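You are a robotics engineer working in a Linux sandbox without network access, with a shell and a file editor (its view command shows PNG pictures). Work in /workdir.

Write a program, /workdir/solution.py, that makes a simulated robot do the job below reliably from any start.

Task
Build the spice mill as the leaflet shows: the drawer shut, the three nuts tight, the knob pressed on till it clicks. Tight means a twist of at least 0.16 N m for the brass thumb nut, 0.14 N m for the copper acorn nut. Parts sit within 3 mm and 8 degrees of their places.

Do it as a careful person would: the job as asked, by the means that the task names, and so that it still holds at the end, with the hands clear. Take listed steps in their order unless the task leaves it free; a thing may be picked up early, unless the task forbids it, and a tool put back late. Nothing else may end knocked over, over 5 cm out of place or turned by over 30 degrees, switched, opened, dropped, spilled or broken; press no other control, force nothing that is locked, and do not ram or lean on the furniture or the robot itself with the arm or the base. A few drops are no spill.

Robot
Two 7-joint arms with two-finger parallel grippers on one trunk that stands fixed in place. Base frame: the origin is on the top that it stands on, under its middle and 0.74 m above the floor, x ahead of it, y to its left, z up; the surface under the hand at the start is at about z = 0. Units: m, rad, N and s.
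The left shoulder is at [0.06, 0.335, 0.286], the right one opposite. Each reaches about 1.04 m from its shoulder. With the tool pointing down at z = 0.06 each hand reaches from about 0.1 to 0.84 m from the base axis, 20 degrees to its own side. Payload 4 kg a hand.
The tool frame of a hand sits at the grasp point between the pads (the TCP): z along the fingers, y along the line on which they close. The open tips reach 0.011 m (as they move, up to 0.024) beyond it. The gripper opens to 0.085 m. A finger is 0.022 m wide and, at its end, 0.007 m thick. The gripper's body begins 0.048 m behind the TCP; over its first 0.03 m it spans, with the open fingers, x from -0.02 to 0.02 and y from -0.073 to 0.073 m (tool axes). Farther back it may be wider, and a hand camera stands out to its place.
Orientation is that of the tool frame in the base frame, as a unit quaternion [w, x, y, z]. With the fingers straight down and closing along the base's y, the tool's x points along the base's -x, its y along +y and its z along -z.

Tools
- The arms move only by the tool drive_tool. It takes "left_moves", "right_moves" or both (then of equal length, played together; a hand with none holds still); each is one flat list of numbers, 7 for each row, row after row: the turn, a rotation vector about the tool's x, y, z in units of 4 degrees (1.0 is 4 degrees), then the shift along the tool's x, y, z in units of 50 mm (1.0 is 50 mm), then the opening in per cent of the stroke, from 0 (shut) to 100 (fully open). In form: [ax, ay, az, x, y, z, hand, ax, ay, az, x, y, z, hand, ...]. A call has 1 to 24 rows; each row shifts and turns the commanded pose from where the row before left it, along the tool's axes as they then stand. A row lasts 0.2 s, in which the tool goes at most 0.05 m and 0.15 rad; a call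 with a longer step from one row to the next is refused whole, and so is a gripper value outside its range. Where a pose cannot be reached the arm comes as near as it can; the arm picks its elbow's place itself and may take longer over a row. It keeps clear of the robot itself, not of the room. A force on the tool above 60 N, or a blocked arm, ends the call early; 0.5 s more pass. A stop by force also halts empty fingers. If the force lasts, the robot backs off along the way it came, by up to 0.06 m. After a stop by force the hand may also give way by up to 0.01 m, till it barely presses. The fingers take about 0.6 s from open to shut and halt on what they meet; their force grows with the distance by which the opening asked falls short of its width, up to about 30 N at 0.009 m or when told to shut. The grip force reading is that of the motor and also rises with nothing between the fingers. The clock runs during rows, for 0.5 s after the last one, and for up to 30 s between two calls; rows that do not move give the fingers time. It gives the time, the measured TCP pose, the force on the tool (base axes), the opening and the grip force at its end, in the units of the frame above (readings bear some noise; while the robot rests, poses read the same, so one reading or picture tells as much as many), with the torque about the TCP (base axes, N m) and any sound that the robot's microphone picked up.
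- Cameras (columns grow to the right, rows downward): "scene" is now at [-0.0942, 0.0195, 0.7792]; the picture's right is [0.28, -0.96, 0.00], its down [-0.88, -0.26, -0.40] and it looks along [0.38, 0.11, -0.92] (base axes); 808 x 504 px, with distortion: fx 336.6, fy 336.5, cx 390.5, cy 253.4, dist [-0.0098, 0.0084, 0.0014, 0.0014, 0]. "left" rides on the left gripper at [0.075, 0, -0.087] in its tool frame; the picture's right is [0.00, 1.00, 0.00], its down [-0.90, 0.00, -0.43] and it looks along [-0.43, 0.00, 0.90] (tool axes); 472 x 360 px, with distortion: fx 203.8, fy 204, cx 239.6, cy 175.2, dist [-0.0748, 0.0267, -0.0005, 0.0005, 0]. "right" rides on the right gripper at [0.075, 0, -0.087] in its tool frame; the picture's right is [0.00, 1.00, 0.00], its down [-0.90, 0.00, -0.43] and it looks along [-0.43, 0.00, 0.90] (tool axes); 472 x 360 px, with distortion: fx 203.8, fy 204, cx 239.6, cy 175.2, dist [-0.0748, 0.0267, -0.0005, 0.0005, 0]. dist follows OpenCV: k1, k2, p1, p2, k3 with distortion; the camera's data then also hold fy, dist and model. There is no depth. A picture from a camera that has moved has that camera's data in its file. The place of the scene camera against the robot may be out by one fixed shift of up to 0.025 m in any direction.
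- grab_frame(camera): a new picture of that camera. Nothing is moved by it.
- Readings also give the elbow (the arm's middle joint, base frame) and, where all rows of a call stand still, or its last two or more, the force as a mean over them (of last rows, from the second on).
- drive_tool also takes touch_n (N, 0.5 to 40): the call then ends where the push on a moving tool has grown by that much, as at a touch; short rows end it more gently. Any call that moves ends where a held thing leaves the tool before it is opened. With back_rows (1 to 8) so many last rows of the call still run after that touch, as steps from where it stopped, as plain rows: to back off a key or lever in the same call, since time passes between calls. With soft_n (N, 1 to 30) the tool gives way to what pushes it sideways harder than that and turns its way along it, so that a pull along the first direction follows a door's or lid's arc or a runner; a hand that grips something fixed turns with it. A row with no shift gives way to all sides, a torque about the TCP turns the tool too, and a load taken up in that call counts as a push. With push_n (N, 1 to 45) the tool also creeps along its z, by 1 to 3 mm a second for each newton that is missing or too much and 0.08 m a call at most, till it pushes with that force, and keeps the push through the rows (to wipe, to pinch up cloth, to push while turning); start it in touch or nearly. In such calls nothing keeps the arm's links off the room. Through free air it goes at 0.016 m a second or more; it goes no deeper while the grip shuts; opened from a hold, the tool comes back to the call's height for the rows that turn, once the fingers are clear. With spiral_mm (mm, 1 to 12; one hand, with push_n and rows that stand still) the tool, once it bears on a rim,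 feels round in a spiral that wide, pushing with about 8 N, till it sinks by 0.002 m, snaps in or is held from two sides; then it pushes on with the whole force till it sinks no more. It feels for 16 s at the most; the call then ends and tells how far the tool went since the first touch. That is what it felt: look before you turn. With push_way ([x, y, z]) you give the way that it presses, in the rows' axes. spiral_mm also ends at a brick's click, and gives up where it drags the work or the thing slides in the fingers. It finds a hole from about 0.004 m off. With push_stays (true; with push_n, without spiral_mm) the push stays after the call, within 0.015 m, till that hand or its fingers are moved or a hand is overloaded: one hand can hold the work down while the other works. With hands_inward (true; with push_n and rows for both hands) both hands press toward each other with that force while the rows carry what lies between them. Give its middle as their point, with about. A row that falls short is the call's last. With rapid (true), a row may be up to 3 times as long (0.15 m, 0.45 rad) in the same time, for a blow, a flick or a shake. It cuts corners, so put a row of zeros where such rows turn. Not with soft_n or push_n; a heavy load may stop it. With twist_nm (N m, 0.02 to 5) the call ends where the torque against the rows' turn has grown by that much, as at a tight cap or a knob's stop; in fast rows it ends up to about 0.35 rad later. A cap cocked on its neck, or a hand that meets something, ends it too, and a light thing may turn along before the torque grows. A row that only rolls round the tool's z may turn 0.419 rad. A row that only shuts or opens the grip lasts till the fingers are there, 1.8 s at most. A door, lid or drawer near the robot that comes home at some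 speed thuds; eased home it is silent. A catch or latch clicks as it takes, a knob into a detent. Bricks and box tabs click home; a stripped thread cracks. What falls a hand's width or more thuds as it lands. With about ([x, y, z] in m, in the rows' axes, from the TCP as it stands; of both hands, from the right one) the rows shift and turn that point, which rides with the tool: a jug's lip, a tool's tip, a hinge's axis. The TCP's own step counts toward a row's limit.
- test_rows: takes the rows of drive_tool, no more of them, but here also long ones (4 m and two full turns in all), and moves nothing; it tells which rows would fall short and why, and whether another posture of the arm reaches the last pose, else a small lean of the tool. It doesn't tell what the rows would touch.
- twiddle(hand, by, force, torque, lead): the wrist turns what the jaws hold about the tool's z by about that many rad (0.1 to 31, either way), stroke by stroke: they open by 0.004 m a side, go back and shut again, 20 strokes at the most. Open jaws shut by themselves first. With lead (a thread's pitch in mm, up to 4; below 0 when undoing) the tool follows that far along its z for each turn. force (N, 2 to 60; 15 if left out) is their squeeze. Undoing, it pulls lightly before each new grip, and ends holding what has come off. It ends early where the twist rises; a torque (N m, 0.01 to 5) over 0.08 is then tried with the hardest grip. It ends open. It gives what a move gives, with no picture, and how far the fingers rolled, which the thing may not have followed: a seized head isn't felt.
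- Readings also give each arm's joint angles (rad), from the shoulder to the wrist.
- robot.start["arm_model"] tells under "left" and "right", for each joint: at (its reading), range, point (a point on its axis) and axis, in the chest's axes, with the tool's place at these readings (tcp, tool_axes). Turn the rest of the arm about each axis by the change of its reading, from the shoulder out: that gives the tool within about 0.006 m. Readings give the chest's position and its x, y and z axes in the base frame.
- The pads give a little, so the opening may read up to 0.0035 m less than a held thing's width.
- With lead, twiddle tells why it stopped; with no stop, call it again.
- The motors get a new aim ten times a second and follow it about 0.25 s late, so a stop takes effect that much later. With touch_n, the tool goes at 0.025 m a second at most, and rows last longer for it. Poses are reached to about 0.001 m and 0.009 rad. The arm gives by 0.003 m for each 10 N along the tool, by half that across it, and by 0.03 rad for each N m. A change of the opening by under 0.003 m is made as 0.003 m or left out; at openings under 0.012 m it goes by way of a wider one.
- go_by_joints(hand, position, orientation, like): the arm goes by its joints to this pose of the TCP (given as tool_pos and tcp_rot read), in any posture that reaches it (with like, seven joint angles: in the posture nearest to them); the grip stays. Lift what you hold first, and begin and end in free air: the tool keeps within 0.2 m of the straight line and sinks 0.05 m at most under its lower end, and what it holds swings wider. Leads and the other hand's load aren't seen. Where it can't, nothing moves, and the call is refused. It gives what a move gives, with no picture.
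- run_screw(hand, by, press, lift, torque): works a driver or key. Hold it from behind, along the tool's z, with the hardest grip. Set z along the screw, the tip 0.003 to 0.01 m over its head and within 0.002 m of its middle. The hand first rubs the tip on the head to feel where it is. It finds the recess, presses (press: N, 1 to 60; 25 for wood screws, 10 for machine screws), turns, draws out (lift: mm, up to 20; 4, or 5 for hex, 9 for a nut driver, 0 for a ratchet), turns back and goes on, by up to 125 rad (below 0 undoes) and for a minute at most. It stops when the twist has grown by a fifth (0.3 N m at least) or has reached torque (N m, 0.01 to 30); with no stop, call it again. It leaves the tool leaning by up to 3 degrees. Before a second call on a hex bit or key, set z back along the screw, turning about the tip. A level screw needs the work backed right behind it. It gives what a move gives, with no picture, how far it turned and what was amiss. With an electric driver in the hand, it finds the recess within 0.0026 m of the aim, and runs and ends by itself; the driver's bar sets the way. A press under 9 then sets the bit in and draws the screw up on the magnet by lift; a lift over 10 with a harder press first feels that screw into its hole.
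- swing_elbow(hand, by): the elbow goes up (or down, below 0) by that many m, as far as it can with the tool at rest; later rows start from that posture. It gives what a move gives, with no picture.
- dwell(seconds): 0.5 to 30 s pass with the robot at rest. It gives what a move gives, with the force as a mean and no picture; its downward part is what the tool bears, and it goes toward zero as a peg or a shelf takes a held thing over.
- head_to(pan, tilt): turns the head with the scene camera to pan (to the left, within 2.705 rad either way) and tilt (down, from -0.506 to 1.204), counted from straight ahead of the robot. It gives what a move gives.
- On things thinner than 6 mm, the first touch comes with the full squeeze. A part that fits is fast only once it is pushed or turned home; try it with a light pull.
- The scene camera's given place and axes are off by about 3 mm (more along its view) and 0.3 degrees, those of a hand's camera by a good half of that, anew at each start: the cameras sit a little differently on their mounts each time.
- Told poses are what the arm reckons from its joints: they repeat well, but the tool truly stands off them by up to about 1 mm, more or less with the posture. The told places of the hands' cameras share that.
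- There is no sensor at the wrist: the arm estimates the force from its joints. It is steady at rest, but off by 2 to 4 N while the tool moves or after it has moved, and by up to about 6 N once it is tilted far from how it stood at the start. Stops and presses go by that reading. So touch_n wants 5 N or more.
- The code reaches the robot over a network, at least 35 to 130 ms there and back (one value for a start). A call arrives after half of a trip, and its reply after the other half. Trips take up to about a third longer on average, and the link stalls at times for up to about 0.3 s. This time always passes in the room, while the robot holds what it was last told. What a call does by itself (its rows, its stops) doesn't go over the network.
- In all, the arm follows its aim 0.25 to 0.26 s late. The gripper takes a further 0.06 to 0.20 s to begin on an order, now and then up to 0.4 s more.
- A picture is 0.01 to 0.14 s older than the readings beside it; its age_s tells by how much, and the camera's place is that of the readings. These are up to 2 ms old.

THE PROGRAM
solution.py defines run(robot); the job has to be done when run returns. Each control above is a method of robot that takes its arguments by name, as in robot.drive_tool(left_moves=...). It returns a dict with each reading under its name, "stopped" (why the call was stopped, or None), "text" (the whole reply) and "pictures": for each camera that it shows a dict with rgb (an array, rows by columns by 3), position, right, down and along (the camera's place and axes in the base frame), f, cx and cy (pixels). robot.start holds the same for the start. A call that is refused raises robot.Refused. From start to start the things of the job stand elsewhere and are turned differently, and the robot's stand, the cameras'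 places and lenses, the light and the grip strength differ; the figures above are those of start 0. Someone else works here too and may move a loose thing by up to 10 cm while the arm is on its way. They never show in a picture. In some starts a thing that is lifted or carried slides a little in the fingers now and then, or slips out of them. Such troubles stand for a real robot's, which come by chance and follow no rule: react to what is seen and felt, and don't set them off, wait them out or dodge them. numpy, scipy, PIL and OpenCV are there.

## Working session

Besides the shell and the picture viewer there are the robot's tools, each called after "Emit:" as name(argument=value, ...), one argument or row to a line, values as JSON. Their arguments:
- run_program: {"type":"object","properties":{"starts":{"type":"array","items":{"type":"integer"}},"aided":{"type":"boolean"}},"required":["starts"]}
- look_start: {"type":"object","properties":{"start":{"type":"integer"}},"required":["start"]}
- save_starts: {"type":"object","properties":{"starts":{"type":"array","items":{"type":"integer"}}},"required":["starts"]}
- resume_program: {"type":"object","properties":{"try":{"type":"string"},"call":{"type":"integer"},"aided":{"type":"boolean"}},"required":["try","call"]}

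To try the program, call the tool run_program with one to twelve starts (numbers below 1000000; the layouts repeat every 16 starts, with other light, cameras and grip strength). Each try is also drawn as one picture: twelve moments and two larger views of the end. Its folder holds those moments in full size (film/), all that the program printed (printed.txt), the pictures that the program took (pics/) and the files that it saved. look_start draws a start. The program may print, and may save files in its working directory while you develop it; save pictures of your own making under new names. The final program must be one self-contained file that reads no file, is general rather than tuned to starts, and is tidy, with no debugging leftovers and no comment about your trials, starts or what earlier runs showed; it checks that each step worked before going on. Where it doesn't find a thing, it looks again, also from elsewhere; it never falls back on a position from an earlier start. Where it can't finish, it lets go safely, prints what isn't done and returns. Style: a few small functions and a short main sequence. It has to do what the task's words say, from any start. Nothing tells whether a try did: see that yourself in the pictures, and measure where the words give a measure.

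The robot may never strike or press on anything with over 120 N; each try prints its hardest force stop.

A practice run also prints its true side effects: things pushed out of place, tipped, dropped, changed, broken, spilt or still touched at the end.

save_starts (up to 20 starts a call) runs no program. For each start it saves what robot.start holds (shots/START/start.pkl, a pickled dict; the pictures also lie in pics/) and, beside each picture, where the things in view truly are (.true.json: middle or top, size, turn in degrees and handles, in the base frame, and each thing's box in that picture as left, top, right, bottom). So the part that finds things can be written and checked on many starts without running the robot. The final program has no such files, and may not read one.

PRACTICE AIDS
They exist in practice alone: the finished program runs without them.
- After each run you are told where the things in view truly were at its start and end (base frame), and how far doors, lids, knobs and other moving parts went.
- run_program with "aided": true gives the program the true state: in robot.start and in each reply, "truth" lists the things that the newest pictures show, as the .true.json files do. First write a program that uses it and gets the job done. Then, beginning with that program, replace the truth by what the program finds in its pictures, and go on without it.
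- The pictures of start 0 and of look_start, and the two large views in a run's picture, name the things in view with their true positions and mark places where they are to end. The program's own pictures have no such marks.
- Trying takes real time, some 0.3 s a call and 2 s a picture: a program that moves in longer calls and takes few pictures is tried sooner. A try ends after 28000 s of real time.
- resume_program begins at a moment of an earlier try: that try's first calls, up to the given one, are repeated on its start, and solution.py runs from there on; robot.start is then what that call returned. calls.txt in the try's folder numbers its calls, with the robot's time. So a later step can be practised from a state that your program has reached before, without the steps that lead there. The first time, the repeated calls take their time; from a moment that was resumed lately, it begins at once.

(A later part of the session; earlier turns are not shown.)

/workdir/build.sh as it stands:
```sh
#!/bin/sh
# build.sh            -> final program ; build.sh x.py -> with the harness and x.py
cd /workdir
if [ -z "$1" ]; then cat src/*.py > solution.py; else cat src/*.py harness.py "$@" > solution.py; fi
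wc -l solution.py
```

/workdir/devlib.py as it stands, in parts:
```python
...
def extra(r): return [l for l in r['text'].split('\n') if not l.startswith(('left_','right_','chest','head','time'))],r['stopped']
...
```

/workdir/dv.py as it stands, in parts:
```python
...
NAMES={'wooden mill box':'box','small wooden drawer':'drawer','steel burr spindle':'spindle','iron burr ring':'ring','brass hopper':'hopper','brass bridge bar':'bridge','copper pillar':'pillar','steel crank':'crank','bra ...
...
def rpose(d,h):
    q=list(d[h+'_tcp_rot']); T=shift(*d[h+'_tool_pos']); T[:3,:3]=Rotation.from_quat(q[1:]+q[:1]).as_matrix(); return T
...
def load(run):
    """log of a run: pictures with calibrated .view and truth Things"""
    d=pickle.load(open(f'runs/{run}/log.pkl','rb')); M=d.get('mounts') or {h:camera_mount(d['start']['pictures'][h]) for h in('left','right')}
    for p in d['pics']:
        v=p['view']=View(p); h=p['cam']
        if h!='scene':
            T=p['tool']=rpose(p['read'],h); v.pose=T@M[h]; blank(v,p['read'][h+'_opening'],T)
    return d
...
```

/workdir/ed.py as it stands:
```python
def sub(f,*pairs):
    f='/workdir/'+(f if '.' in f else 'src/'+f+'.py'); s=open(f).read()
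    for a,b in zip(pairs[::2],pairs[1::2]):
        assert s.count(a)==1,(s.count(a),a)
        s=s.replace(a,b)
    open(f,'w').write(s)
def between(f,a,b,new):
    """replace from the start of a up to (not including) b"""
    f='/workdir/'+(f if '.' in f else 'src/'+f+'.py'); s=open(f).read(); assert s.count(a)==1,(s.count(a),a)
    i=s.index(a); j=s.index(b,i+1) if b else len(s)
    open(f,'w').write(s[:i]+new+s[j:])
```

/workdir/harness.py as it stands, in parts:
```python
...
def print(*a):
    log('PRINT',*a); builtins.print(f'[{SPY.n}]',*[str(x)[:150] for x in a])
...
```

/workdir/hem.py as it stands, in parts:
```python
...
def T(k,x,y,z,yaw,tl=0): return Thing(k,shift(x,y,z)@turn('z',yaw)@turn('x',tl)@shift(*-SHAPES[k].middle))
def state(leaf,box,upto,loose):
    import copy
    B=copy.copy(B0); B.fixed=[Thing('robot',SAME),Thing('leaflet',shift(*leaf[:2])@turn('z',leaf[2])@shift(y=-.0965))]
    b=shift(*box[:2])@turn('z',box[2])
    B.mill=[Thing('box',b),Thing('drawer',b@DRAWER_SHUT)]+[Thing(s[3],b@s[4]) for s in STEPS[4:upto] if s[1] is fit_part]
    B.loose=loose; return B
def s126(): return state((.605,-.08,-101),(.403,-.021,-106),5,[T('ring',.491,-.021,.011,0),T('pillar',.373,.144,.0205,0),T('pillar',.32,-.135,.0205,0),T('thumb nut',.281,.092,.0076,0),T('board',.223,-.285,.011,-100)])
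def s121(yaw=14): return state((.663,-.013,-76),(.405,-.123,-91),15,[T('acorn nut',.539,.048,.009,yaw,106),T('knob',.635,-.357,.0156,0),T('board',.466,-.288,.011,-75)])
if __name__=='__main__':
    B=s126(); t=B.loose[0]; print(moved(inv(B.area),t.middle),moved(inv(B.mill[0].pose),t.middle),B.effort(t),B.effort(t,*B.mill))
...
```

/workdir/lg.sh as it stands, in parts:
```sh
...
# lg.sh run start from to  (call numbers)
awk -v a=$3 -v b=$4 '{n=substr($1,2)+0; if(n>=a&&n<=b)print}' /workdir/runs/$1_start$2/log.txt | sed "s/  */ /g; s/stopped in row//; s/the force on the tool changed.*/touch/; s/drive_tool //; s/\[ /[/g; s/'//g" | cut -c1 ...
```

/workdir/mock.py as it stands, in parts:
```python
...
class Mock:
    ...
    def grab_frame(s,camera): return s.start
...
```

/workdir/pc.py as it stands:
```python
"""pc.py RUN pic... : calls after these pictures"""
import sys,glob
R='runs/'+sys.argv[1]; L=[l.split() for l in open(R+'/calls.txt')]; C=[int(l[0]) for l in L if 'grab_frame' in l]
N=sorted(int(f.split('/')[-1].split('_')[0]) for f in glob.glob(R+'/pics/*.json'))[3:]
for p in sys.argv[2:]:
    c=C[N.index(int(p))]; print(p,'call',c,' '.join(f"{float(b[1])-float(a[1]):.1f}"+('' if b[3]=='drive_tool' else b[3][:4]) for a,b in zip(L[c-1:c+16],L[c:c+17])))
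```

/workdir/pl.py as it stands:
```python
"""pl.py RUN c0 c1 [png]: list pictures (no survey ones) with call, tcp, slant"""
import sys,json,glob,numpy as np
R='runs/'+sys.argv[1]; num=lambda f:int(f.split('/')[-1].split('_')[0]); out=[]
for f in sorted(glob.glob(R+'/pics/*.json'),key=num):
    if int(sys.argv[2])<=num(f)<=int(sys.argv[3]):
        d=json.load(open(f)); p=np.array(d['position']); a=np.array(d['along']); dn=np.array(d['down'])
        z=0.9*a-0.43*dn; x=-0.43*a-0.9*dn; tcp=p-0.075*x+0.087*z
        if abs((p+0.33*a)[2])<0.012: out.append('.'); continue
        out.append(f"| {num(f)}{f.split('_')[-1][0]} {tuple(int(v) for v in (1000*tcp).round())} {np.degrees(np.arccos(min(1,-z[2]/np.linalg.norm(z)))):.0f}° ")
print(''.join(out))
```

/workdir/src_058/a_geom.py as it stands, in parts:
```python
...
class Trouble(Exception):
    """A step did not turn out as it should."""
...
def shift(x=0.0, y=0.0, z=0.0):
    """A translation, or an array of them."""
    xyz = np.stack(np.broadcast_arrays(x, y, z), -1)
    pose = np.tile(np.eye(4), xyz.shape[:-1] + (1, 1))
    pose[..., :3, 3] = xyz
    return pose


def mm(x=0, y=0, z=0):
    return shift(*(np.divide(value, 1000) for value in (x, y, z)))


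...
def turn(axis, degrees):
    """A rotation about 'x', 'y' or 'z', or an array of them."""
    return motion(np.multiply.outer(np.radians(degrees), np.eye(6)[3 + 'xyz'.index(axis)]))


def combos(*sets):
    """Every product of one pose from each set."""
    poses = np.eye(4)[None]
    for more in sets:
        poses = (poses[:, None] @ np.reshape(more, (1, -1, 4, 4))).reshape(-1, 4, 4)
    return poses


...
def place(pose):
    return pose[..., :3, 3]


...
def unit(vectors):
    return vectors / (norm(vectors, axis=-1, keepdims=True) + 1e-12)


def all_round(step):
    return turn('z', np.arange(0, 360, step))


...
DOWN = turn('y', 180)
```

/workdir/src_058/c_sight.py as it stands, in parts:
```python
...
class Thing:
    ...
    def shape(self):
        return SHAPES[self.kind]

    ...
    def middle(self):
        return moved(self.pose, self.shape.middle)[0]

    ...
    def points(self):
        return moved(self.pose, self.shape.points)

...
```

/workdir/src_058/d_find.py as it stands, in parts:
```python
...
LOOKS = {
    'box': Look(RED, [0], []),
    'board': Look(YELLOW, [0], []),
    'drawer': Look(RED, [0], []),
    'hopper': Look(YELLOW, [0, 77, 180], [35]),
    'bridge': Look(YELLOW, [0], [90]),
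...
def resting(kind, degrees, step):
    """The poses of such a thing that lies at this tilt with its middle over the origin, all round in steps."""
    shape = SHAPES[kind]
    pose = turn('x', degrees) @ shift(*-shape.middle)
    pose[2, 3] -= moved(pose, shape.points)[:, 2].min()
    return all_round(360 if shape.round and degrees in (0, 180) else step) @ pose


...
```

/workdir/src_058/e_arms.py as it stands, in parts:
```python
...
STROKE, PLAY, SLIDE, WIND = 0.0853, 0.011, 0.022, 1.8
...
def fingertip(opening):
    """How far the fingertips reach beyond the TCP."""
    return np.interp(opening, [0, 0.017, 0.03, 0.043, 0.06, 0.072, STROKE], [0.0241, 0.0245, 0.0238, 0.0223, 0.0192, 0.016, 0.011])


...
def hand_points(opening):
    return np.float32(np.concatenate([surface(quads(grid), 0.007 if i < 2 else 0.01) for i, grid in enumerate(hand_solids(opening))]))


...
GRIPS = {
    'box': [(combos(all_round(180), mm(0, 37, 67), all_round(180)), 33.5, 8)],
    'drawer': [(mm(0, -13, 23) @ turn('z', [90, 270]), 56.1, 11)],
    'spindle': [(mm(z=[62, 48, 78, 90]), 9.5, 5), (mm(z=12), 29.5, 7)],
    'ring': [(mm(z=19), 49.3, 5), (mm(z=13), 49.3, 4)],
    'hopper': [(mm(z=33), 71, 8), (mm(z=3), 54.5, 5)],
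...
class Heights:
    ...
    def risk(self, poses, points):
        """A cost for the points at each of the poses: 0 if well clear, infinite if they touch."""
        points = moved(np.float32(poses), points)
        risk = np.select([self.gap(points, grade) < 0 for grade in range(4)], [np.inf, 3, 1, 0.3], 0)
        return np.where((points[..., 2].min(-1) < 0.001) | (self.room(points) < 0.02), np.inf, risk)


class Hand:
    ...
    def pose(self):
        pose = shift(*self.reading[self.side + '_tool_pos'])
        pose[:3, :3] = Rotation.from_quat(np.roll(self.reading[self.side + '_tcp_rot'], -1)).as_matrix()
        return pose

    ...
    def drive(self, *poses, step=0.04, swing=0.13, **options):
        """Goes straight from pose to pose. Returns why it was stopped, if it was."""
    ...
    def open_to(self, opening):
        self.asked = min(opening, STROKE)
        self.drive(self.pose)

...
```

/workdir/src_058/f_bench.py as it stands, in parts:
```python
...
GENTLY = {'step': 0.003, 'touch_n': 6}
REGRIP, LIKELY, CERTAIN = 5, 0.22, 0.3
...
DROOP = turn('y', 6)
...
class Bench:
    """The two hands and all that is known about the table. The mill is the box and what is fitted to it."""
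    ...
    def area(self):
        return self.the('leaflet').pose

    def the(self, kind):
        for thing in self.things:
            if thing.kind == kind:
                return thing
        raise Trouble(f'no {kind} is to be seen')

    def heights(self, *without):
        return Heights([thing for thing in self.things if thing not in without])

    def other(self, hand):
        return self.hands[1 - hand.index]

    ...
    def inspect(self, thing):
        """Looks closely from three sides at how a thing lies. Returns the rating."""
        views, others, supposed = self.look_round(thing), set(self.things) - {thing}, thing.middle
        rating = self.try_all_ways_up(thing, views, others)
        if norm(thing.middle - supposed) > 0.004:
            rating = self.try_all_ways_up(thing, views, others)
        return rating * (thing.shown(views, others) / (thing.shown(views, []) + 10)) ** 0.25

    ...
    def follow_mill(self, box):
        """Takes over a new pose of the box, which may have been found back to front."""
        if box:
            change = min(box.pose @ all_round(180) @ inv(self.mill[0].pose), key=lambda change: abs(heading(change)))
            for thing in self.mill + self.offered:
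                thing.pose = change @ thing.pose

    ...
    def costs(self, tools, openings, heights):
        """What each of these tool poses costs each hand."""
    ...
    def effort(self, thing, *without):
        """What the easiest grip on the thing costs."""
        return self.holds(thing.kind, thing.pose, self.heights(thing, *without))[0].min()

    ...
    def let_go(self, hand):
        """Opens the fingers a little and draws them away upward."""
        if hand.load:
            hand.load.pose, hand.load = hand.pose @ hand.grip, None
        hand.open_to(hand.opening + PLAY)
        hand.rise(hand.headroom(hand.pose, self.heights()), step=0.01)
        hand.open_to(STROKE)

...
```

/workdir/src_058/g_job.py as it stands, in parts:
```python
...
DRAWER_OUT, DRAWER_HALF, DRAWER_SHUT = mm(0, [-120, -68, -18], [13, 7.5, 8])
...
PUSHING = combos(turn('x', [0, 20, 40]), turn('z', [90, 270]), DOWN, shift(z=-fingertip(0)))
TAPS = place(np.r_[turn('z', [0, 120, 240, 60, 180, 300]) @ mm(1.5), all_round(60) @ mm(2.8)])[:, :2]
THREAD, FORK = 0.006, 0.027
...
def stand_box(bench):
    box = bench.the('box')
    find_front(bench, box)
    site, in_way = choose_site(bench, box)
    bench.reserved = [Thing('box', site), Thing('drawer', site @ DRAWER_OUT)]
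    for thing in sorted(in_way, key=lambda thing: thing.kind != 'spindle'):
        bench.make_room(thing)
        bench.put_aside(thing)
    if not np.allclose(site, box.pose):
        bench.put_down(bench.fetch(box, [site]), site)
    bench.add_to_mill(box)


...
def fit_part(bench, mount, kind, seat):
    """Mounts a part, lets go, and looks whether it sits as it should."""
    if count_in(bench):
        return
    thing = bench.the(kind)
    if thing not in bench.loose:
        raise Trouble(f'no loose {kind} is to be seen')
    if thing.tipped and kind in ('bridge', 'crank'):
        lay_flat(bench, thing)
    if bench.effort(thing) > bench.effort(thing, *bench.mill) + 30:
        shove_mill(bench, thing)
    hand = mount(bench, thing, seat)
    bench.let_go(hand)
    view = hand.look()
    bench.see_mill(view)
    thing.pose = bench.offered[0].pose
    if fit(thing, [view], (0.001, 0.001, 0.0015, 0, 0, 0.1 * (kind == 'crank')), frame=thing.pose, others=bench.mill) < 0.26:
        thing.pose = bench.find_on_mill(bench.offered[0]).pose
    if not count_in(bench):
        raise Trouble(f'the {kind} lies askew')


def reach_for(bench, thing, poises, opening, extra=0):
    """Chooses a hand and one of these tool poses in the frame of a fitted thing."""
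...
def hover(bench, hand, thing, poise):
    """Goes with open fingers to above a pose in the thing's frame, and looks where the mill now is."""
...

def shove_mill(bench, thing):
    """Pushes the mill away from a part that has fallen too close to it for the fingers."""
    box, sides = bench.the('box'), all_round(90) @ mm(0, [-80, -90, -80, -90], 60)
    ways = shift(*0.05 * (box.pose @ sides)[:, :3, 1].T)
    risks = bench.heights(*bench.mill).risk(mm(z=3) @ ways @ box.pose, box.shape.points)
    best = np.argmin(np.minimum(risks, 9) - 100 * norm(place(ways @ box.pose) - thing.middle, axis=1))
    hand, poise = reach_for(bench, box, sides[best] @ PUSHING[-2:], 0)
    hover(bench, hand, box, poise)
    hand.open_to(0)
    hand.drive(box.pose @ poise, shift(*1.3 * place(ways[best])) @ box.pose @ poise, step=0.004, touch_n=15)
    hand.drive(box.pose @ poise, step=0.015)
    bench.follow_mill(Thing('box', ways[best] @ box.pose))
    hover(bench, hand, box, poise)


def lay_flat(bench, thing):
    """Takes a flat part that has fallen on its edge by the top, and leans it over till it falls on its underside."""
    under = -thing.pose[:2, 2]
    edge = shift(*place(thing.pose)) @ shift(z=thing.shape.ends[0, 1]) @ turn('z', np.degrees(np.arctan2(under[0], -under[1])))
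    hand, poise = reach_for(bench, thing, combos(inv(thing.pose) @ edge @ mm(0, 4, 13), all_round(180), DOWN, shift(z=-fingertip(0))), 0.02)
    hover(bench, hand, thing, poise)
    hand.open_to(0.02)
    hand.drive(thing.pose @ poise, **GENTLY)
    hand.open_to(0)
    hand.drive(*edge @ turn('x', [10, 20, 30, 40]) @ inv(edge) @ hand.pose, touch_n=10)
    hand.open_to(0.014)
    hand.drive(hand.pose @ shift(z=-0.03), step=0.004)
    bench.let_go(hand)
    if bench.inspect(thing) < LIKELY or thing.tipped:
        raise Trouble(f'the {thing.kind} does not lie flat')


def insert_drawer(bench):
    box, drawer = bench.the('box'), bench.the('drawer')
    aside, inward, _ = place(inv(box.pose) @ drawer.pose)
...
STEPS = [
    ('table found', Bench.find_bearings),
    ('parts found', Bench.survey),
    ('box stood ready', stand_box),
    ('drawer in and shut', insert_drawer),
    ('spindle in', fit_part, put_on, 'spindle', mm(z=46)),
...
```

View /workdir/v1.png

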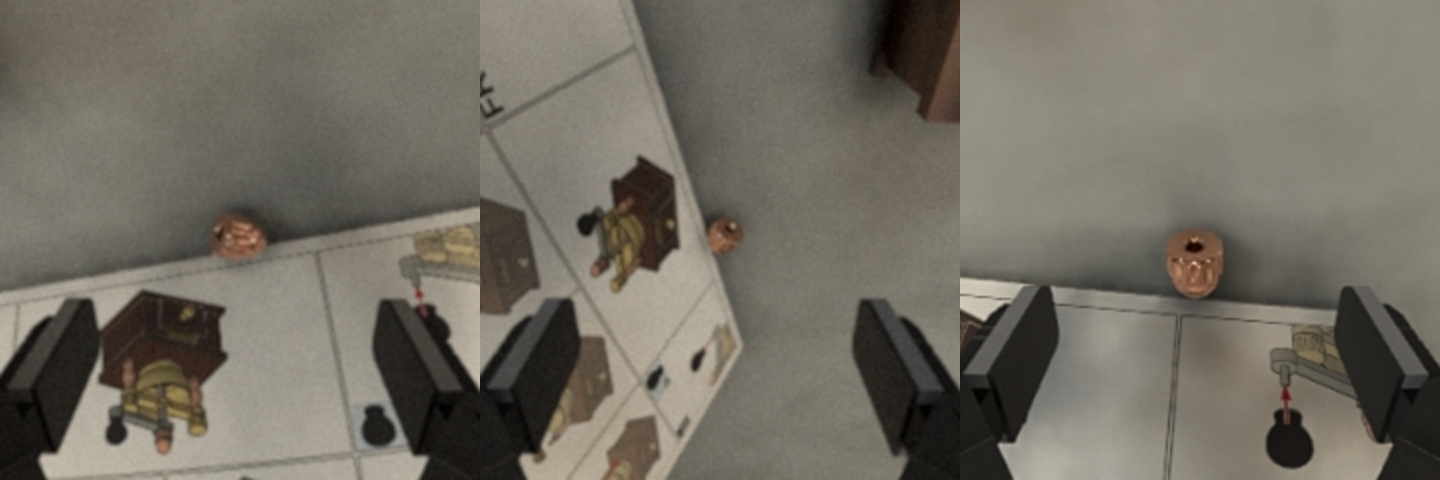

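```bash
cd /workdir && cat > hem2.py <<'EOF'
from hem import *
from multiprocessing import Pool
def against(B,k,deg,yaw,p,d):
    """slide from p along d till it touches something"""
    tree=KDTree(np.concatenate([t.points for t in B.things])); t=Thing(k,shift(*p[:2])@turn('z',yaw)@resting(k,deg,360)[0])
    for i in range(400):
        g=tree.query(t.points[::3])[0].min()
        if g<.0035: return t
        t.pose=shift(*d*max(g-.003,.001))@t.pose
def cases(k,deg,where,n=12):
    rng=np.random.default_rng(1)
    for i in range(n):
        upto=[s[3] if s[1] is fit_part else 0 for s in STEPS].index(k)
        B=state((.663,-.013,-76),(.405,-.05,rng.uniform(-180,0)),upto,[T('board',.466,-.288,.011,-75)])
        if where=='leaf': F=B.area@shift(rng.choice([-1,1])*rng.uniform(.12,.18),-.07)
        else: F=B.the(where).pose@turn('z',rng.uniform(0,360))@shift(y=-.15)
        t=against(B,k,deg,rng.uniform(0,360),place(F),F[:3,1]); B.loose.append(t); yield B,t
def one(a):
    return a,[sum(np.isinf(B.effort(t)) for B,t in cases(*a,w)) for w in('leaf','box','board')]
if __name__=='__main__':
    for a,r in Pool(2).map(one,[(k,d) for k in list(LOOKS)[3:] for d in LOOKS[k].tilts[:1 if k=='spindle' else 4]],1): print(*a,*r,end=' | ')
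EOF
time python hem2.py
```

```text
hopper 0 0 0 0 | hopper 77 0 3 0 | hopper 180 0 0 0 | bridge 0 2 1 2 | ring 0 0 0 0 | ring 80 0 8 0 | ring 180 0 3 0 | spindle 97 0 2 0 | crank 0 2 3 2 | knob 0 0 4 0 | knob 73 4 8 0 | knob 147 6 10 3 | pillar 0 0 1 0 | pillar 90 2 5 0 | acorn nut 0 0 4 0 | acorn nut 90 4 7 1 | acorn nut 106 4 10 1 | thumb nut 0 0 3 0 | thumb nut 62 6 10 0 | thumb nut 90 3 8 0 | thumb nut 180 3 8 1 | 
real	1m33.293s
user	2m50.936s
sys	0m10.871s
```

```bash
cd /workdir && cat > e1.py <<'EOF'
from ed import *
between('g_job', "def shove_mill(bench, thing):", "def lay_flat(bench, thing):", '''def shove_mill(bench, thing):
    """Pushes the mill away from a part that has fallen too close to it for the fingers."""
    box, poises = bench.the('box'), combos(all_round(90) @ mm(0, [-80, -90, -80, -90], 60), PUSHING[2:])
    ways = shift(*0.05 * unit((place(box.pose) - place(box.pose @ poises))[:, :2]).T)
    risks = np.minimum(bench.heights(thing, *bench.mill).risk(mm(z=3) @ ways @ box.pose, box.shape.points), 20)
    hand, poise = reach_for(bench, box, poises, 0, risks - 300 * norm(place(ways @ box.pose) - thing.middle, axis=1))
    way = ways[(poises == poise).all((1, 2))][0]
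    hover(bench, hand, box, poise)
    hand.open_to(0)
    hand.drive(box.pose @ poise, shift(*1.3 * place(way)) @ box.pose @ poise, step=0.004, touch_n=15)
    hand.drive(box.pose @ poise, step=0.015)
    bench.follow_mill(Thing('box', way @ box.pose))
    hover(bench, hand, box, poise)


def pull_clear(bench, thing):
    """Pinches a small part, however it lies, and draws it away from what it has rolled against."""
    sides, opening = shift(*thing.middle[:2], 0.005) @ all_round(10), min(2 * thing.shape.radius + PLAY / 2, STROKE)
    starts, ends = (combos(sides, mm(x), all_round(180), DOWN, shift(z=-fingertip(0))) for x in (6, 46))
    risks = bench.heights(thing).risk(np.r_[starts, ends], hand_points(opening)).reshape(2, -1).sum(0)
    hand, poise = reach_for(bench, thing, inv(thing.pose) @ starts, opening, risks)
    way = shift(*0.04 * unit((place(thing.pose @ poise) - thing.middle)[:2]))
    hover(bench, hand, thing, poise)
    hand.open_to(opening)
    hand.drive(thing.pose @ poise, **GENTLY)
    hand.open_to(0)
    hand.drive(way @ hand.pose, **GENTLY)
    thing.pose = way @ thing.pose
    bench.let_go(hand)
    if bench.inspect(thing) < LIKELY:
        raise Trouble(f'the {thing.kind} did not come along')


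''')
sub('g_job', """        shove_mill(bench, thing)
""", """        shove_mill(bench, thing)
    elif np.isinf(bench.effort(thing, *(other for other in bench.loose if other.kind in GRIPS))):
        pull_clear(bench, thing)
""")
EOF
python e1.py; cat > hem3.py <<'EOF'
from hem2 import *
for n in('open_to','drive','travel','rise','fold'): setattr(Hand,n,lambda *a,**k:None)
dv.hover=lambda *a:None; Bench.let_go=Bench.use=lambda *a:None; Bench.inspect=lambda *a:1
def free(B,t):
    s=''
    for i in range(4):
        try:
            if B.effort(t)>B.effort(t,*B.mill)+30: s+='s'; shove_mill(B,t)
            elif np.isinf(B.effort(t)): s+='p'; pull_clear(B,t)
            else: return s
        except Trouble as e: break
    return s+'!'
def one(a): return a,[' '.join(filter(None,(free(B,t) for B,t in cases(*a,w)))) for w in('leaf','box','board')]
if __name__=='__main__':
    B=s126(); print(free(B,B.loose[0]),place(B.mill[0].pose))
    print([free(B,B.loose[0]) for B in map(s121,range(0,360,40))])
    for a,r in Pool(2).map(one,[(k,d) for k in list(LOOKS)[3:] for d in LOOKS[k].tilts[:1 if k=='spindle' else 4]],1): print(*a,r)
EOF
time python hem3.py
```

```text
ssss! [ 0.403 -0.021  0.   ]
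['', 'p!', 'p!', '', 'p!', '', 'p!', 'p!', 'p!']
hopper 0 ['', '', '']
hopper 77 ['', 'ss s s', '']
hopper 180 ['', '', '']
bridge 0 ['p! p', 's', 'p p']
ring 0 ['', '', '']
ring 80 ['', 'p! p! s s s s s s', '']
ring 180 ['', 'ss s s', '']
spindle 97 ['', 'p s', '']
crank 0 ['p! p', 's s s', 'p p']
knob 0 ['', 's s s s', '']
knob 73 ['p! p p p!', 's p! s s ss s s s', '']
knob 147 ['p! p p p p! p', 's p! s p! s ss s s s s', 'p p s']
pillar 0 ['', 's', '']
pillar 90 ['p p!', 'p! s s s s', '']
acorn nut 0 ['', 's s s s', '']
acorn nut 90 ['p! p p p', 's s s s s s s', 'p']
acorn nut 106 ['p! p p p', 's p! s s s ss s s s s', 'p']
thumb nut 0 ['', 's s s', '']
thumb nut 62 ['p! s p p! s p', 's s s s s s s s s s', '']
thumb nut 90 ['p! p p!', 's p! s s s s s s', '']
thumb nut 180 ['s s p', 's ssss! s sss s s s s', 'p']
real	5m2.381s
user	8m45.249s
sys	0m41.098s
```

```bash
cd /workdir && cat > hem4.py <<'EOF'
from hem3 import *
B=s126(); box=B.mill[0]; P=box.pose@combos(all_round(90) @ mm(0, [-80, -90, -80, -90], 60), PUSHING); H=B.heights()
print(B.costs(P,0,H).round(1).reshape(2,4,6)); print(H.risk(P,hand_points(0)).reshape(4,6))
B=s121(40); t=B.loose[0]; H=B.heights(t); op=2*t.shape.radius+PLAY/2
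for z in (5,7):
  for x in (6,8,10):
    for sl in (0,15,30):
      P=combos(shift(*t.middle[:2],z/1000),all_round(10),mm(x),turn('y',sl),all_round(180),DOWN,shift(z=-fingertip(0)))
      print(z,x,sl,B.costs(P,op,H).min().round(1),H.risk(P,hand_points(op)).min(),end=' | ')
    print()
EOF
python hem4.py
```

```text
[[[1.2 inf 1.4 1.3 3.3 inf]
  [0.3 inf 1.  1.8 2.2 3.1]
  [1.  inf inf inf inf inf]
  [0.6 inf 1.1 1.3 2.3 3. ]]

 [[0.6 inf 1.1 1.3 3.6 4.5]
  [1.1 inf 1.5 1.5 inf inf]
  [1.  inf inf inf inf inf]
  [0.3 inf 1.  inf inf inf]]]
[[0.3 inf 0.3 0.3 0.  0. ]
 [0.3 inf 0.3 0.3 0.3 0.3]
 [1.  inf inf 0.3 inf inf]
 [0.3 inf 0.3 0.3 0.3 0.3]]
5 6 0 3.8 inf | 5 6 15 1.7 1.0 | 5 6 30 2.4 inf | 
5 8 0 1.8 3.0 | 5 8 15 1.5 1.0 | 5 8 30 2.4 inf | 
5 10 0 1.6 1.0 | 5 10 15 1.5 1.0 | 5 10 30 1.9 inf | 
7 6 0 3.8 3.0 | 7 6 15 1.5 1.0 | 7 6 30 2.4 1.0 | 
7 8 0 1.6 1.0 | 7 8 15 1.5 1.0 | 7 8 30 2.4 1.0 | 
7 10 0 1.6 1.0 | 7 10 15 1.4 1.0 | 7 10 30 1.9 0.3 | 
```

```bash
cd /workdir && python - <<'EOF'
from ed import *
sub('g_job',"""    box, poises = bench.the('box'), combos(all_round(90) @ mm(0, [-80, -90, -80, -90], 60), PUSHING[2:])
    ways = shift(*0.05 * unit((place(box.pose) - place(box.pose @ poises))[:, :2]).T)
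""","""    box = bench.the('box')
    ways = shift(*0.05 * unit((place(box.pose) - place(box.pose @ SHOVES))[:, :2]).T)
""","reach_for(bench, box, poises, 0, risks","reach_for(bench, box, SHOVES, 0, risks","(poises == poise)","(SHOVES == poise)",
"TAPS = place(","SHOVES = np.r_[combos(all_round(180), mm(0, -80, 60), PUSHING), combos(turn('z', [90, 270]), mm(0, -90, 60), PUSHING[2:])]\nTAPS = place(",
"combos(sides, mm(x), all_round(180), DOWN,","combos(sides, mm(x), turn('y', [0, 15]), all_round(180), DOWN,")
EOF
time python hem3.py
```

```text
s [ 0.3549 -0.0072  0.    ]
['', 'p', 'p', '', 'p', '', 'p', 'p', 'p']
hopper 0 ['', '', '']
hopper 77 ['', 'ss s s', '']
hopper 180 ['', '', '']
bridge 0 ['p p', 's', 'p p']
ring 0 ['', '', '']
ring 80 ['', 'p! p! s s s s s s', '']
ring 180 ['', 'ss s s', '']
spindle 97 ['', 'p s', '']
crank 0 ['p p', 's s s', 'p p']
knob 0 ['', 's s s s', '']
knob 73 ['p p p p', 's p! s s ss s s s', '']
knob 147 ['p p p p p p', 's p! s p! s ss s s s s', 'p p s']
pillar 0 ['', 's', '']
pillar 90 ['p p', 'p! s s s s', '']
acorn nut 0 ['', 's s s s', '']
acorn nut 90 ['p p p p', 's s s s s s s', 'p']
acorn nut 106 ['p p p p', 's p! s s s ss s s s s', 'p']
thumb nut 0 ['', 's s s', '']
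thumb nut 62 ['p s p p s p', 's s s s s s s s s s', '']
thumb nut 90 ['p p p', 's p! s s s s s s', '']
thumb nut 180 ['s s p', 's ssss! s sss s s s s', 'p']
real	5m26.001s
user	9m22.853s
sys	0m46.605s
```

```bash
cd /workdir && python - <<'EOF'
from ed import *
sub('g_job',"""    if thing.tipped and kind in ('bridge', 'crank'):
        lay_flat(bench, thing)
    if bench.effort(thing) > bench.effort(thing, *bench.mill) + 30:
        shove_mill(bench, thing)
    elif np.isinf(bench.effort(thing, *(other for other in bench.loose if other.kind in GRIPS))):
        pull_clear(bench, thing)
""","""    make_grippable(bench, thing)
""",
"def shove_mill(bench, thing):",'''def make_grippable(bench, thing):
    """Deals with a part that has fallen so that no grip suits it."""
    if thing.tipped and thing.kind in ('bridge', 'crank'):
        lay_flat(bench, thing)
    if norm(thing.middle - place(bench.the('box').pose)) < 0.14 and bench.effort(thing) >= bench.effort(thing, *bench.mill) + 30:
        shove_mill(bench, thing)
    if np.isinf(bench.effort(thing, *(other for other in bench.loose if other.kind in GRIPS))):
        pull_clear(bench, thing)


def shove_mill(bench, thing):''',
"min(2 * thing.shape.radius + PLAY / 2, STROKE)","min(2 * thing.shape.radius + PLAY, STROKE)",
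"risks = bench.heights(thing).risk(np.r_[starts, ends], hand_points(opening)).reshape(2, -1).sum(0)","risks = bench.heights().risk(starts, hand_points(opening)) + bench.heights(thing).risk(ends, hand_points(opening))")
EOF
cat > rt.py <<'EOF'
"""rt.py RUN 'step name' nsteps [extra.py]: resume build for a tidy run (aided), from a call with empty hands"""
from dv import *
R='runs/'+sys.argv[1]; M={}
for h in('left','right'):
    p=json.load(open(f'{R}/pics/000_{h}.json')); p['rgb']=cv2.imread(f'{R}/pics/000_{h}.png')[...,::-1]; M[h]=camera_mount(p).tolist()
i=[s[0] for s in STEPS].index(sys.argv[2])
open('x7.py','w').write(f'''
MOUNTS={M}
def camera_mount(p): return np.array(MOUNTS[p])
_init2=Bench.__init__
def init2(self,robot):
    robot.start=dict(robot.start,pictures={{'left':'left','right':'right'}})
    _init2(self,robot)
Bench.__init__=init2
def prep(bench):
    T={{NAMES.get(x['name']):x for x in bench.robot.grab_frame(camera='scene')['truth']}}
    b=shift(*T['box']['centre'][:2])@turn('z',T['box']['yaw'])
    bench.mill=[Thing('box',b),Thing('drawer',b@DRAWER_SHUT)]+[Thing(s[3],b@s[4]) for s in ALL[4:{i}] if s[1] is fit_part]
    for t in bench.mill:
        if t.kind=='crank': t.pose=t.pose@turn('z',T['crank']['yaw']-T['box']['yaw'])@DROOP
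    bench.handled=bench.mill[0]
ALL=STEPS; STEPS=[ALL[0],('prep',prep),ALL[1],*ALL[{i}:{i+int(sys.argv[3])}]]
''')
os.system('./build.sh x7.py '+' '.join(sys.argv[4:]))
EOF
python rt.py 058_start121 'acorn nut on' 1; python pc.py 058_start121 1448; python pl.py 058_start126 300 640
```

```text
1825 solution.py
1448 call 1379 1.3 0.8 1.2 1.4 1.0 2.4 1.0 0.9 1.6 0.8 5.4 1.6 0.8 2.2go_b 2.2go_b 0.8 5.4
| 303l (116, -51, 69) 0° | 313l (276, 15, 122) 0° | 317l (270, 17, 121) 0° | 333l (255, 20, 106) 0° | 342l (306, 7, 104) 0° | 355r (491, 366, 86) 37° | 359r (493, 367, 35) 37° | 373r (388, -12, 144) 60° | 382r (390, -12, 196) 59° | 394l (363, 346, 87) 30° | 398l (362, 346, 38) 30° ........| 465r (555, 174, 98) 25° | 476l (591, 179, 108) 12° | 486r (479, -334, 97) 12° | 490r (502, -348, 97) 12° | 495r (385, -364, 88) 12° | 499r (429, -365, 89) 12° | 503r (420, -329, 88) 12° | 509r (365, 1, 144) 25° | 515r (404, -47, 152) 12° | 521r (416, 1, 152) 12° | 525r (311, 38, 173) 12° | 530r (406, -129, 174) 12° | 535r (434, 88, 173) 12° | 540r (400, 31, 134) 25° | 545r (491, -95, 156) 12° | 550r (490, 85, 135) 25° .............
```

Emit:
resume_program(
  try="058_start121",
  call=1393,
  aided=true,
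)

```text
start 121: the program ran to its end; ended at 3130 s after 331 calls; force stops 0; side effects: none; picture: runs/059_start121/film.png
truly, at the start (base frame, m): wooden mill box middle [0.391, -0.123, 0.064], turned 33.0 degrees; small wooden drawer middle [0.163, -0.07, 0.02], turned 30.0 degrees; steel burr spindle middle [0.538, -0.366, 0.014], turned -23.0 degrees; iron burr ring middle [0.17, 0.079, 0.011], turned 129.0 degrees; brass hopper middle [0.401, 0.188, 0.019], turned -80.0 degrees; brass bridge bar middle [0.416, -0.288, 0.022], turned -75.0 degrees; copper pillar middle [0.216, 0.296, 0.02], turned 161.0 degrees; copper pillar middle [0.523, -0.148, 0.02], turned 104.0 degrees; steel crank middle [0.446, -0.497, 0.012], turned 34.0 degrees; brass thumb nut middle [0.398, 0.031, 0.008], turned 68.0 degrees; brass thumb nut middle [0.253, -0.039, 0.008], turned 74.0 degrees; copper acorn nut middle [0.304, -0.249, 0.012], turned -165.0 degrees; black crank knob middle [0.635, -0.357, 0.016], turned 89.0 degrees; wooden parts board middle [0.466, -0.288, 0.011], turned -75.0 degrees; leaflet middle [0.663, -0.013, 0.133], turned -76.0 degrees
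truly, at the end (base frame, m): wooden mill box middle [0.405, -0.123, 0.064], turned -91.0 degrees; small wooden drawer middle [0.387, -0.122, 0.028], turned -91.0 degrees; steel burr spindle middle [0.406, -0.122, 0.102], turned -106.0 degrees; iron burr ring middle [0.406, -0.123, 0.071], turned 130.0 degrees; brass hopper middle [0.405, -0.123, 0.094], turned 117.0 degrees; brass bridge bar middle [0.407, -0.122, 0.117], turned 89.0 degrees; copper pillar middle [0.408, -0.073, 0.092], turned 163.0 degrees; copper pillar middle [0.404, -0.173, 0.092], turned -60.0 degrees; steel crank middle [0.416, -0.086, 0.151], turned 74.0 degrees; brass thumb nut middle [0.405, -0.173, 0.128], turned 118.0 degrees; brass thumb nut middle [0.407, -0.073, 0.128], turned 154.0 degrees; copper acorn nut middle [0.406, -0.121, 0.169], turned -87.0 degrees; black crank knob middle [0.635, -0.357, 0.016], turned 89.0 degrees
```

```bash
cd /workdir; grep -v 'WALL\|joints' runs/059_start121/log.txt | cut -c1-150 | sed -n 4,60p; python pc.py 058_start126 398
```

```text
[40 2584s p9]    survey leaflet 0.37 moved [ 15.8 -19.7   0. ] 0.2 
[113 2718s p24]    survey leaflet 0.38 moved [ 0.6 -1.5  0. ] 0.1 
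[134 2774s p27]   inspect knob tilt 0 r 0.56 err [-0.6 -1.3 -0.4]
[144 2796s p29]   inspect acorn nut tilt 107 r 0.24 err [ 1.  -0.1  0.1] tilt 107.3/105
[144 2796s p29]   survey 14
[144 2796s p29] STEP acorn nut on
[148 2811s p29]    drift right [0.326, 1.037, -0.806, 1.147, 0.721, 1.23, 2.22]
[151 2814s p30]   see_mill 0.30 err [-0.9  3.2 -0.5] yaw -3.3
[173 2858s p33]   inspect acorn nut tilt 107 r 0.29 err [-0.3 -0.2  0.9] tilt 106.7/105
[184 2888s p34]    pick acorn nut 0.34 moved [-0.2  0.8  0. ] 0.8 err [-0.5  0.6  0.9] tilt 106.7/105
[188 2892s p35]    pick acorn nut 0.39 moved [-0.2  0.2  0. ] 0.9 err [-0.6  0.8  0.9] tilt 106.7/105
[193 2899s p35]   pick acorn nut left cost 38.3 tilt 17 w 0.0209 F 29.5 [0.5001 0.0443 0.0474]
[197 2905s p36]   see_load acorn nut = err [-0.7  1.3 -0.6] tilt 85.0/84
[200 2908s p36]   lower left -1.5 tilt 5
[204 2912s p37]    put_down acorn nut 0.30 moved [ 0.2 -0.5  0. ] 0.1 err [-0.1 -2.1  5.1] tilt 85.0/105
[216 2929s p40]   inspect acorn nut tilt 106 r 0.39 err [-0.7  0.4  0.3] tilt 105.7/105
[216 2929s p40]   put_down [0.2764 0.0118 0.013 ]
[228 2965s p41]    pick acorn nut 0.36 moved [ 0.5 -0.8  0. ] 1.0 err [-0.2 -0.4  0.3] tilt 105.7/105
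[232 2969s p42]    pick acorn nut 0.29 moved [ 0.2 -0.8  0. ] 0.0 err [-0.  -1.3  0.3] tilt 105.7/105
[240 2977s p42]   pick acorn nut right cost 16.8 tilt 45 w 0.0203 F 29.4 [0.2728 0.0301 0.0482]
[242 2983s p42]    drift right [0.227, 1.311, -1.075, 1.134, 0.365, 1.203, 1.628]
[245 2987s p43]   see_load acorn nut = err [ 0.8 -0.3 -2.1] tilt 20.1/20
[248 2990s p43]   lower left 0.0 tilt 40
[252 2994s p44]    put_down acorn nut 0.31 moved [ 6.5 -3.7  0. ] 2.4 err [ 1.2 -0.3  0. ]
[266 3019s p47]   inspect acorn nut tilt 0 r 0.40 err [ 0.8 -1.4  0.3]
[266 3019s p47]   put_down [0.3758 0.1474 0.0064]
[271 3025s p48]    pick acorn nut 0.35 moved [0.3 0.4 0. ] 0.0 err [ 1.1 -1.   0.3]
[275 3028s p49]    pick acorn nut 0.35 moved [-0.4 -0.1  0. ] 0.0 err [ 0.6 -1.   0.3]
[282 3034s p49]   pick acorn nut right cost 3.3 tilt 0 w 0.0209 F 29.8 [0.3814 0.1437 0.0479]
[286 3040s p50]   see_load acorn nut = err [-1.6 -1.7 -2.4] tilt 0.2/1
[286 3040s p50]   see_mill 0.32 err [ 1.4  0.1 -0.3] yaw -0.6
[289 3044s p50]   lower left -2.3 tilt 0
[295 3063s p50]    twiddle right {} [0.4071, -0.1221, 0.1846] [2.1, -0.8, -1.5] 0.0313 None 1.763 2 -1.653 
[296 3063s p50]    true nut 108.0 0.17 [('l box', -91.0), ('crank', 74.0)] 0.09
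[299 3080s p50]    twiddle right {} [0.406, -0.1216, 0.1839] [3.7, -1.8, -3.5] 0.0319 None 3.438 2 -1.602 
[300 3080s p50]    true nut -87.0 0.169 [('l box', -91.0), ('crank', 74.0)] 0.02
[311 3100s p51]   see_mill 0.31 err [ 1.5  0.  -0.2] yaw -0.2
[311 3100s p51]    fit_part acorn nut 0.20 moved [ 0.4  1.  -1.1] 0.0 err [ 0.9 -1.   0.2] tilt 0.0/1
[324 3118s p54]   find_on_mill acorn nut [-0.4  1.3 -0.6] err [ 0.1 -0.6  0.7] tilt 0.8/1
[331 3130s p54] END cpu 56.802516234
398 call 354 1.4 0.8 0.8 0.9 0.8 1.5 1.2 1.1 4.5 1.2 0.9 1.4 0.9 5.8 0.8 2.3go_b 3.0go_b
```

```bash
cd /workdir && python rt.py 058_start126 'burr ring in' 1; cat > t63.py <<'EOF'
from dv import *
from collections import defaultdict
S=defaultdict(list); N=Counter()
for f in sorted(glob.glob('runs/0[345]*/log.pkl')):
    try: d=pickle.load(open(f,'rb'))
    except Exception: continue
    prev=None
    for p in d['pics']:
        if 'see_load' in p['why'] and prev and 'pick' in prev['why'] and p['truth'] and p['cam'] in p['loads']:
            k,g=p['loads'][p['cam']]; t=Thing(k,rpose(p['read'],p['cam'])@g)
            T=[x for x in p['truth'] if NAMES.get(x['name'])==k]
            if T:
                e=1000*min((np.array(x['centre'])-t.middle for x in T),key=norm); N[k]+=1
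                if e[2]<-3.5: S[k].append(f'{f[5:8]}_{f.split("start")[1].split("/")[0]}:{e[2]:.0f}')
        prev=p
for k in N: print(k,N[k],*S[k])
EOF
python t63.py
```

```text
1825 solution.py
spindle 74
ring 53
hopper 54
pillar 106
bridge 61
box 42
drawer 13 033_40:-20
acorn nut 68
crank 50 038_69:-4
thumb nut 110
knob 67
```

Emit:
resume_program(
  try="058_start126",
  call=370,
  aided=true,
)

```text
start 126: the program ran to its end; ended at 1370 s after 339 calls; force stops 0; side effects: none; picture: runs/060_start126/film.png
truly, at the start (base frame, m): wooden mill box middle [0.298, -0.014, 0.064], turned -104.0 degrees; small wooden drawer middle [0.144, -0.06, 0.02], turned -116.0 degrees; steel burr spindle middle [0.374, -0.014, 0.049], turned -171.0 degrees; iron burr ring middle [0.358, 0.344, 0.011], turned 30.0 degrees; brass hopper middle [0.14, 0.125, 0.019], turned -82.0 degrees; brass bridge bar middle [0.178, -0.264, 0.022], turned -100.0 degrees; copper pillar middle [0.373, 0.144, 0.02], turned 150.0 degrees; copper pillar middle [0.32, -0.135, 0.02], turned 106.0 degrees; steel crank middle [0.239, -0.143, 0.012], turned -75.0 degrees; brass thumb nut middle [0.406, -0.352, 0.008], turned -137.0 degrees; brass thumb nut middle [0.281, 0.092, 0.008], turned -153.0 degrees; copper acorn nut middle [0.309, -0.408, 0.012], turned 167.0 degrees; black crank knob middle [0.503, -0.324, 0.016], turned -18.0 degrees; leaflet middle [0.605, -0.08, 0.133], turned -101.0 degrees; wooden parts board middle [0.223, -0.285, 0.011], turned -100.0 degrees
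truly, at the end (base frame, m): wooden mill box middle [0.355, -0.007, 0.064], turned -105.0 degrees; small wooden drawer middle [0.338, -0.003, 0.028], turned -105.0 degrees; steel burr spindle middle [0.355, -0.007, 0.102], turned -41.0 degrees; iron burr ring middle [0.356, -0.007, 0.071], turned -23.0 degrees; brass hopper middle [0.14, 0.125, 0.019], turned -82.0 degrees; brass bridge bar middle [0.178, -0.264, 0.022], turned -100.0 degrees; copper pillar middle [0.373, 0.144, 0.02], turned 150.0 degrees; copper pillar middle [0.32, -0.135, 0.02], turned 106.0 degrees; steel crank middle [0.239, -0.143, 0.012], turned -75.0 degrees; brass thumb nut middle [0.406, -0.352, 0.008], turned -137.0 degrees; brass thumb nut middle [0.281, 0.092, 0.008], turned -153.0 degrees; copper acorn nut middle [0.309, -0.408, 0.012], turned 167.0 degrees; black crank knob middle [0.503, -0.324, 0.016], turned -18.0 degrees
```

```bash
cd /workdir && ./build.sh; sed -i 's/if e\[2\]<-3.5: S\[k\].append(.*/S[k].append((e[2],norm(e[:2])))/; s/^for k in N: print.*/for k in N: print(k,N[k],np.percentile(np.array(S[k])[:,0],[0,3,10,50,90]).round(1),np.percentile(np.array(S[k])[:,1],[50,90,97,100]).round(1))/' t63.py; python t63.py; grep -h -B1 'slipped out' runs/0[345]*/log.txt | grep 'left the tool' | sed 's/.*drive_tool//; s/stopped in//; s/(.*//' | cut -c1-90
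```

```text
1720 solution.py
spindle 74 [-1.8 -1.6 -1.1 -0.2  1.4] [1.  2.5 3.7 5.3]
ring 53 [-0.9 -0.8 -0.6  0.3  0.8] [0.7 1.4 1.9 2.4]
hopper 54 [-0.6 -0.3 -0.1  0.6  1.4] [0.8 1.6 2.  2.9]
pillar 106 [-3.1 -1.9 -0.5  0.2  1. ] [0.7 1.4 1.7 2.2]
bridge 61 [-1.9 -1.7 -0.7 -0.1  0.6] [0.8 1.2 1.5 1.8]
box 42 [-0.7 -0.3 -0.2  0.5  1. ] [0.9 1.4 1.9 2.1]
drawer 13 [-19.7 -13.3  -1.9  -0.5   0.5] [ 1.4  4.5 14.  19.2]
acorn nut 68 [-1.2 -0.9 -0.6  0.   0.8] [0.7 1.3 1.5 1.7]
crank 50 [-3.6 -2.8 -1.1 -0.1  0.6] [0.8 1.4 1.7 1.8]
thumb nut 110 [-1.2 -0.8 -0.6  0.   0.8] [0.6 1.3 1.8 2.1]
knob 67 [-3.2 -1.1 -0.7  0.1  1. ] [0.7 1.3 2.  2.6]
 left {} [0.4944, 0.2143, 0.1156] [-0.4, 1.9, -1.1] 0.0  row 9 
 left {} [0.421, 0.2329, 0.1032] [1.0, 0.5, -2.6] 0.0041  row 8 
 right {} [0.3006, 0.0362, 0.0961] [-2.5, -2.6, -0.5] 0.0  row 1 
 right {} [0.3941, -0.318, 0.0783] [-3.7, -1.7, 0.3] 0.0  row 6 
 left {} [0.4856, 0.0021, 0.1209] [1.1, 0.3, 1.0] 0.0404  row 2 
 right {} [0.3053, 0.3209, 0.1215] [0.1, 1.5, 0.4] 0.0  row 8 
 left {} [0.3533, -0.1318, 0.1346] [0.9, -2.5, 0.6] 0.0  row 3 
 right {} [0.4204, -0.2068, 0.1084] [0.4, -0.1, 1.7] 0.0  row 7 
 right {} [0.5523, -0.205, 0.045] [-0.7, 0.7, 0.6] 0.0  row 3 
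 right {} [0.4537, -0.0365, 0.088] [-0.5, 1.0, 3.6] 0.0  row 20 
 left {} [0.493, 0.1941, 0.0826] [1.4, -0.4, -1.0] 0.0  row 1 
 left {} [0.4047, 0.0495, 0.0852] [2.1, 0.2, 1.2] 0.0  row 1 
 left {} [0.4448, 0.1275, 0.0811] [1.3, 0.0, 0.3] 0.0  row 6 
 right {} [0.4551, 0.1399, 0.047] [0.8, 0.4, -0.5] 0.0  row 3 
 right {} [0.2466, 0.103, 0.0884] [-0.2, 0.1, -2.2] 0.0  row 5 
 left {} [0.4635, 0.1566, 0.048] [0.1, 2.3, -2.1] 0.0  row 3 
 left {} [0.3035, -0.2491, 0.0479] [1.8, 0.7, 0.0] 0.0  row 3 
 right {} [0.272, -0.0971, 0.0729] [-0.4, -0.2, 0.3] 0.0095  row 1 
 right {} [0.1367, 0.2013, 0.0968] [-0.1, 1.3, 0.2] 0.0  row 9 
 right {} [0.4119, 0.1585, 0.0756] [0.6, -0.5, -0.9] 0.0  row 18 
 right {} [0.275, -0.0043, 0.0497] [1.6, -0.3, -2.3] 0.0  row 3 
 right {} [0.4168, -0.0275, 0.0982] [-1.1, 0.1, -0.9] 0.0  row 5 
 right {} [0.4961, -0.0531, 0.0709] [-1.3, -0.2, -1.5] 0.0  row 1 
 right {} [0.4957, 0.1474, 0.0636] [2.2, -0.6, 0.7] 0.0488  row 3 
 right {} [0.508, 0.0035, 0.0758] [0.1, 1.3, 1.0] 0.0  row 6 
```

```bash
cd /workdir && python pl.py 058_start124 240 760; echo; python pl.py 058_start131 150 400; echo; python pl.py 058_start121 400 640
```

```text
| 243r (290, -134, 72) 12° | 250r (293, -137, 116) 0° | 254r (292, -137, 66) 0° | 264r (453, 30, 100) 0° | 269r (266, 214, 121) 0° | 284r (254, 226, 103) 0° | 293r (291, 193, 102) 0° | 298r (232, -232, 85) 37° | 303r (235, -231, 36) 37° | 312r (380, 109, 185) 60° | 319r (380, 109, 195) 64° ...........| 392r (289, 207, 126) 12° | 397r (327, 170, 126) 12° | 408l (311, 239, 119) 25° | 413l (293, -244, 99) 12° | 418l (340, -241, 99) 12° | 422l (339, -213, 99) 12° | 434r (322, 193, 143) 19° | 439r (321, 194, 93) 18° | 447r (355, 132, 179) 30° ........| 500l (341, 124, 152) 12° | 506l (472, 128, 152) 12° | 510l (443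, 189, 79) 25° | 515l (293, -242, 98) 12° | 519l (340, -240, 97) 12° | 523l (339, -212, 97) 12° ...| 542l (308, 215, 176) 12° | 548l (312, 21, 175) 12° | 552l (444, 39, 176) 12° | 556l (459, 172, 176) 12° | 563l (321, 65, 158) 12° | 568l (437, 46, 87) 25° | 572l (463, 106, 159) 12° | 577l (354, 127, 154) 12° | 582l (486, 131, 154) 12° | 587l (440, 207, 83) 25° | 597r (628, -187, 138) 25° | 602r (180, -471, 133) 12° | 607r (204, -425, 125) 25° | 614r (561, -135, 142) 25° ...............| 706l (350, 149, 161) 12° | 710l (397, 151, 161) 12° | 714l (396, 180, 161) 12° | 719l (293, -242, 101) 12° | 723l (341, -240, 102) 12° | 727l (339, -212, 100) 12° | 735l (387, 211, 141) 47° | 739l (386, 210, 92) 47° | 747l (377, 112, 192) 45° | 754l (376, 112, 200) 44° | 760l (417, 430, 88) 30° 

| 156l (305, -132, 46) 0° | 166l (306, -133, 51) 1° | 180r (228, 22, 83) 0° | 184r (227, 22, 34) 0° | 192r (372, 187, 55) 0° | 200r (372, 186, 57) 1° | 205r (437, -6, 148) 0° | 210r (436, -5, 98) 0° | 221r (367, -45, 105) 0° | 230r (367, -45, 110) 1° | 235r (256, 161, 116) 0° | 239r (256, 161, 66) 0° | 249r (432, -111, 100) 0° | 254r (244, 73, 119) 0° | 268r (232, 87, 101) 0° | 277r (270, 49, 102) 0° | 285r (143, -89, 82) 7° | 289r (141, -88, 31) 7° | 301r (353, -39, 177) 90° | 309r (350, -38, 183) 88° | 321l (381, 177, 86) 15° | 325l (380, 178, 35) 14° | 333l (340, -35, 211) 15° | 336l (340, -34, 123) 15° | 342l (341, -33, 122) 16° | 347l (170, -91, 58) 4° | 354l (171, -89, 59) 3° ........

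| 402r (418, -295, 97) 15° | 406r (417, -293, 46) 15° | 415r (405, -116, 201) 15° | 422r (404, -118, 166) 15° | 426r (404, -118, 200) 16° .| 437r (405, -120, 200) 17° | 444r (404, -118, 166) 17° | 448r (404, -119, 201) 18° | 454r (405, -121, 199) 18° | 458r (405, -120, 201) 18° .| 470r (405, -126, 200) 19° | 477r (402, -125, 191) 19° | 482r (404, -120, 201) 18° | 488r (405, -121, 199) 19° | 492r (405, -121, 200) 19° | 499r (408, -120, 198) 19° | 503r (405, -120, 201) 19° | 508r (406, -119, 191) 19° | 513r (404, -125, 201) 19° | 518r (403, -123, 198) 19° | 522r (404, -125, 200) 19° | 530r (401, -125, 199) 19° | 535r (404, -119, 200) 18° | 541r (403, -122, 198) 19° | 546r (312, 88, 47) 20° | 555r (312, 87, 55) 20° ........| 601r (286, 93, 82) 12° | 606r (331, 68, 83) 12° | 611r (320, 103, 83) 12° | 616r (613, -372, 97) 12° | 620r (649, -381, 96) 12° | 624r (657, -346, 96) 12° | 635l (295, 60, 82) 0° | 640l (295, 61, 33) 0° 
```

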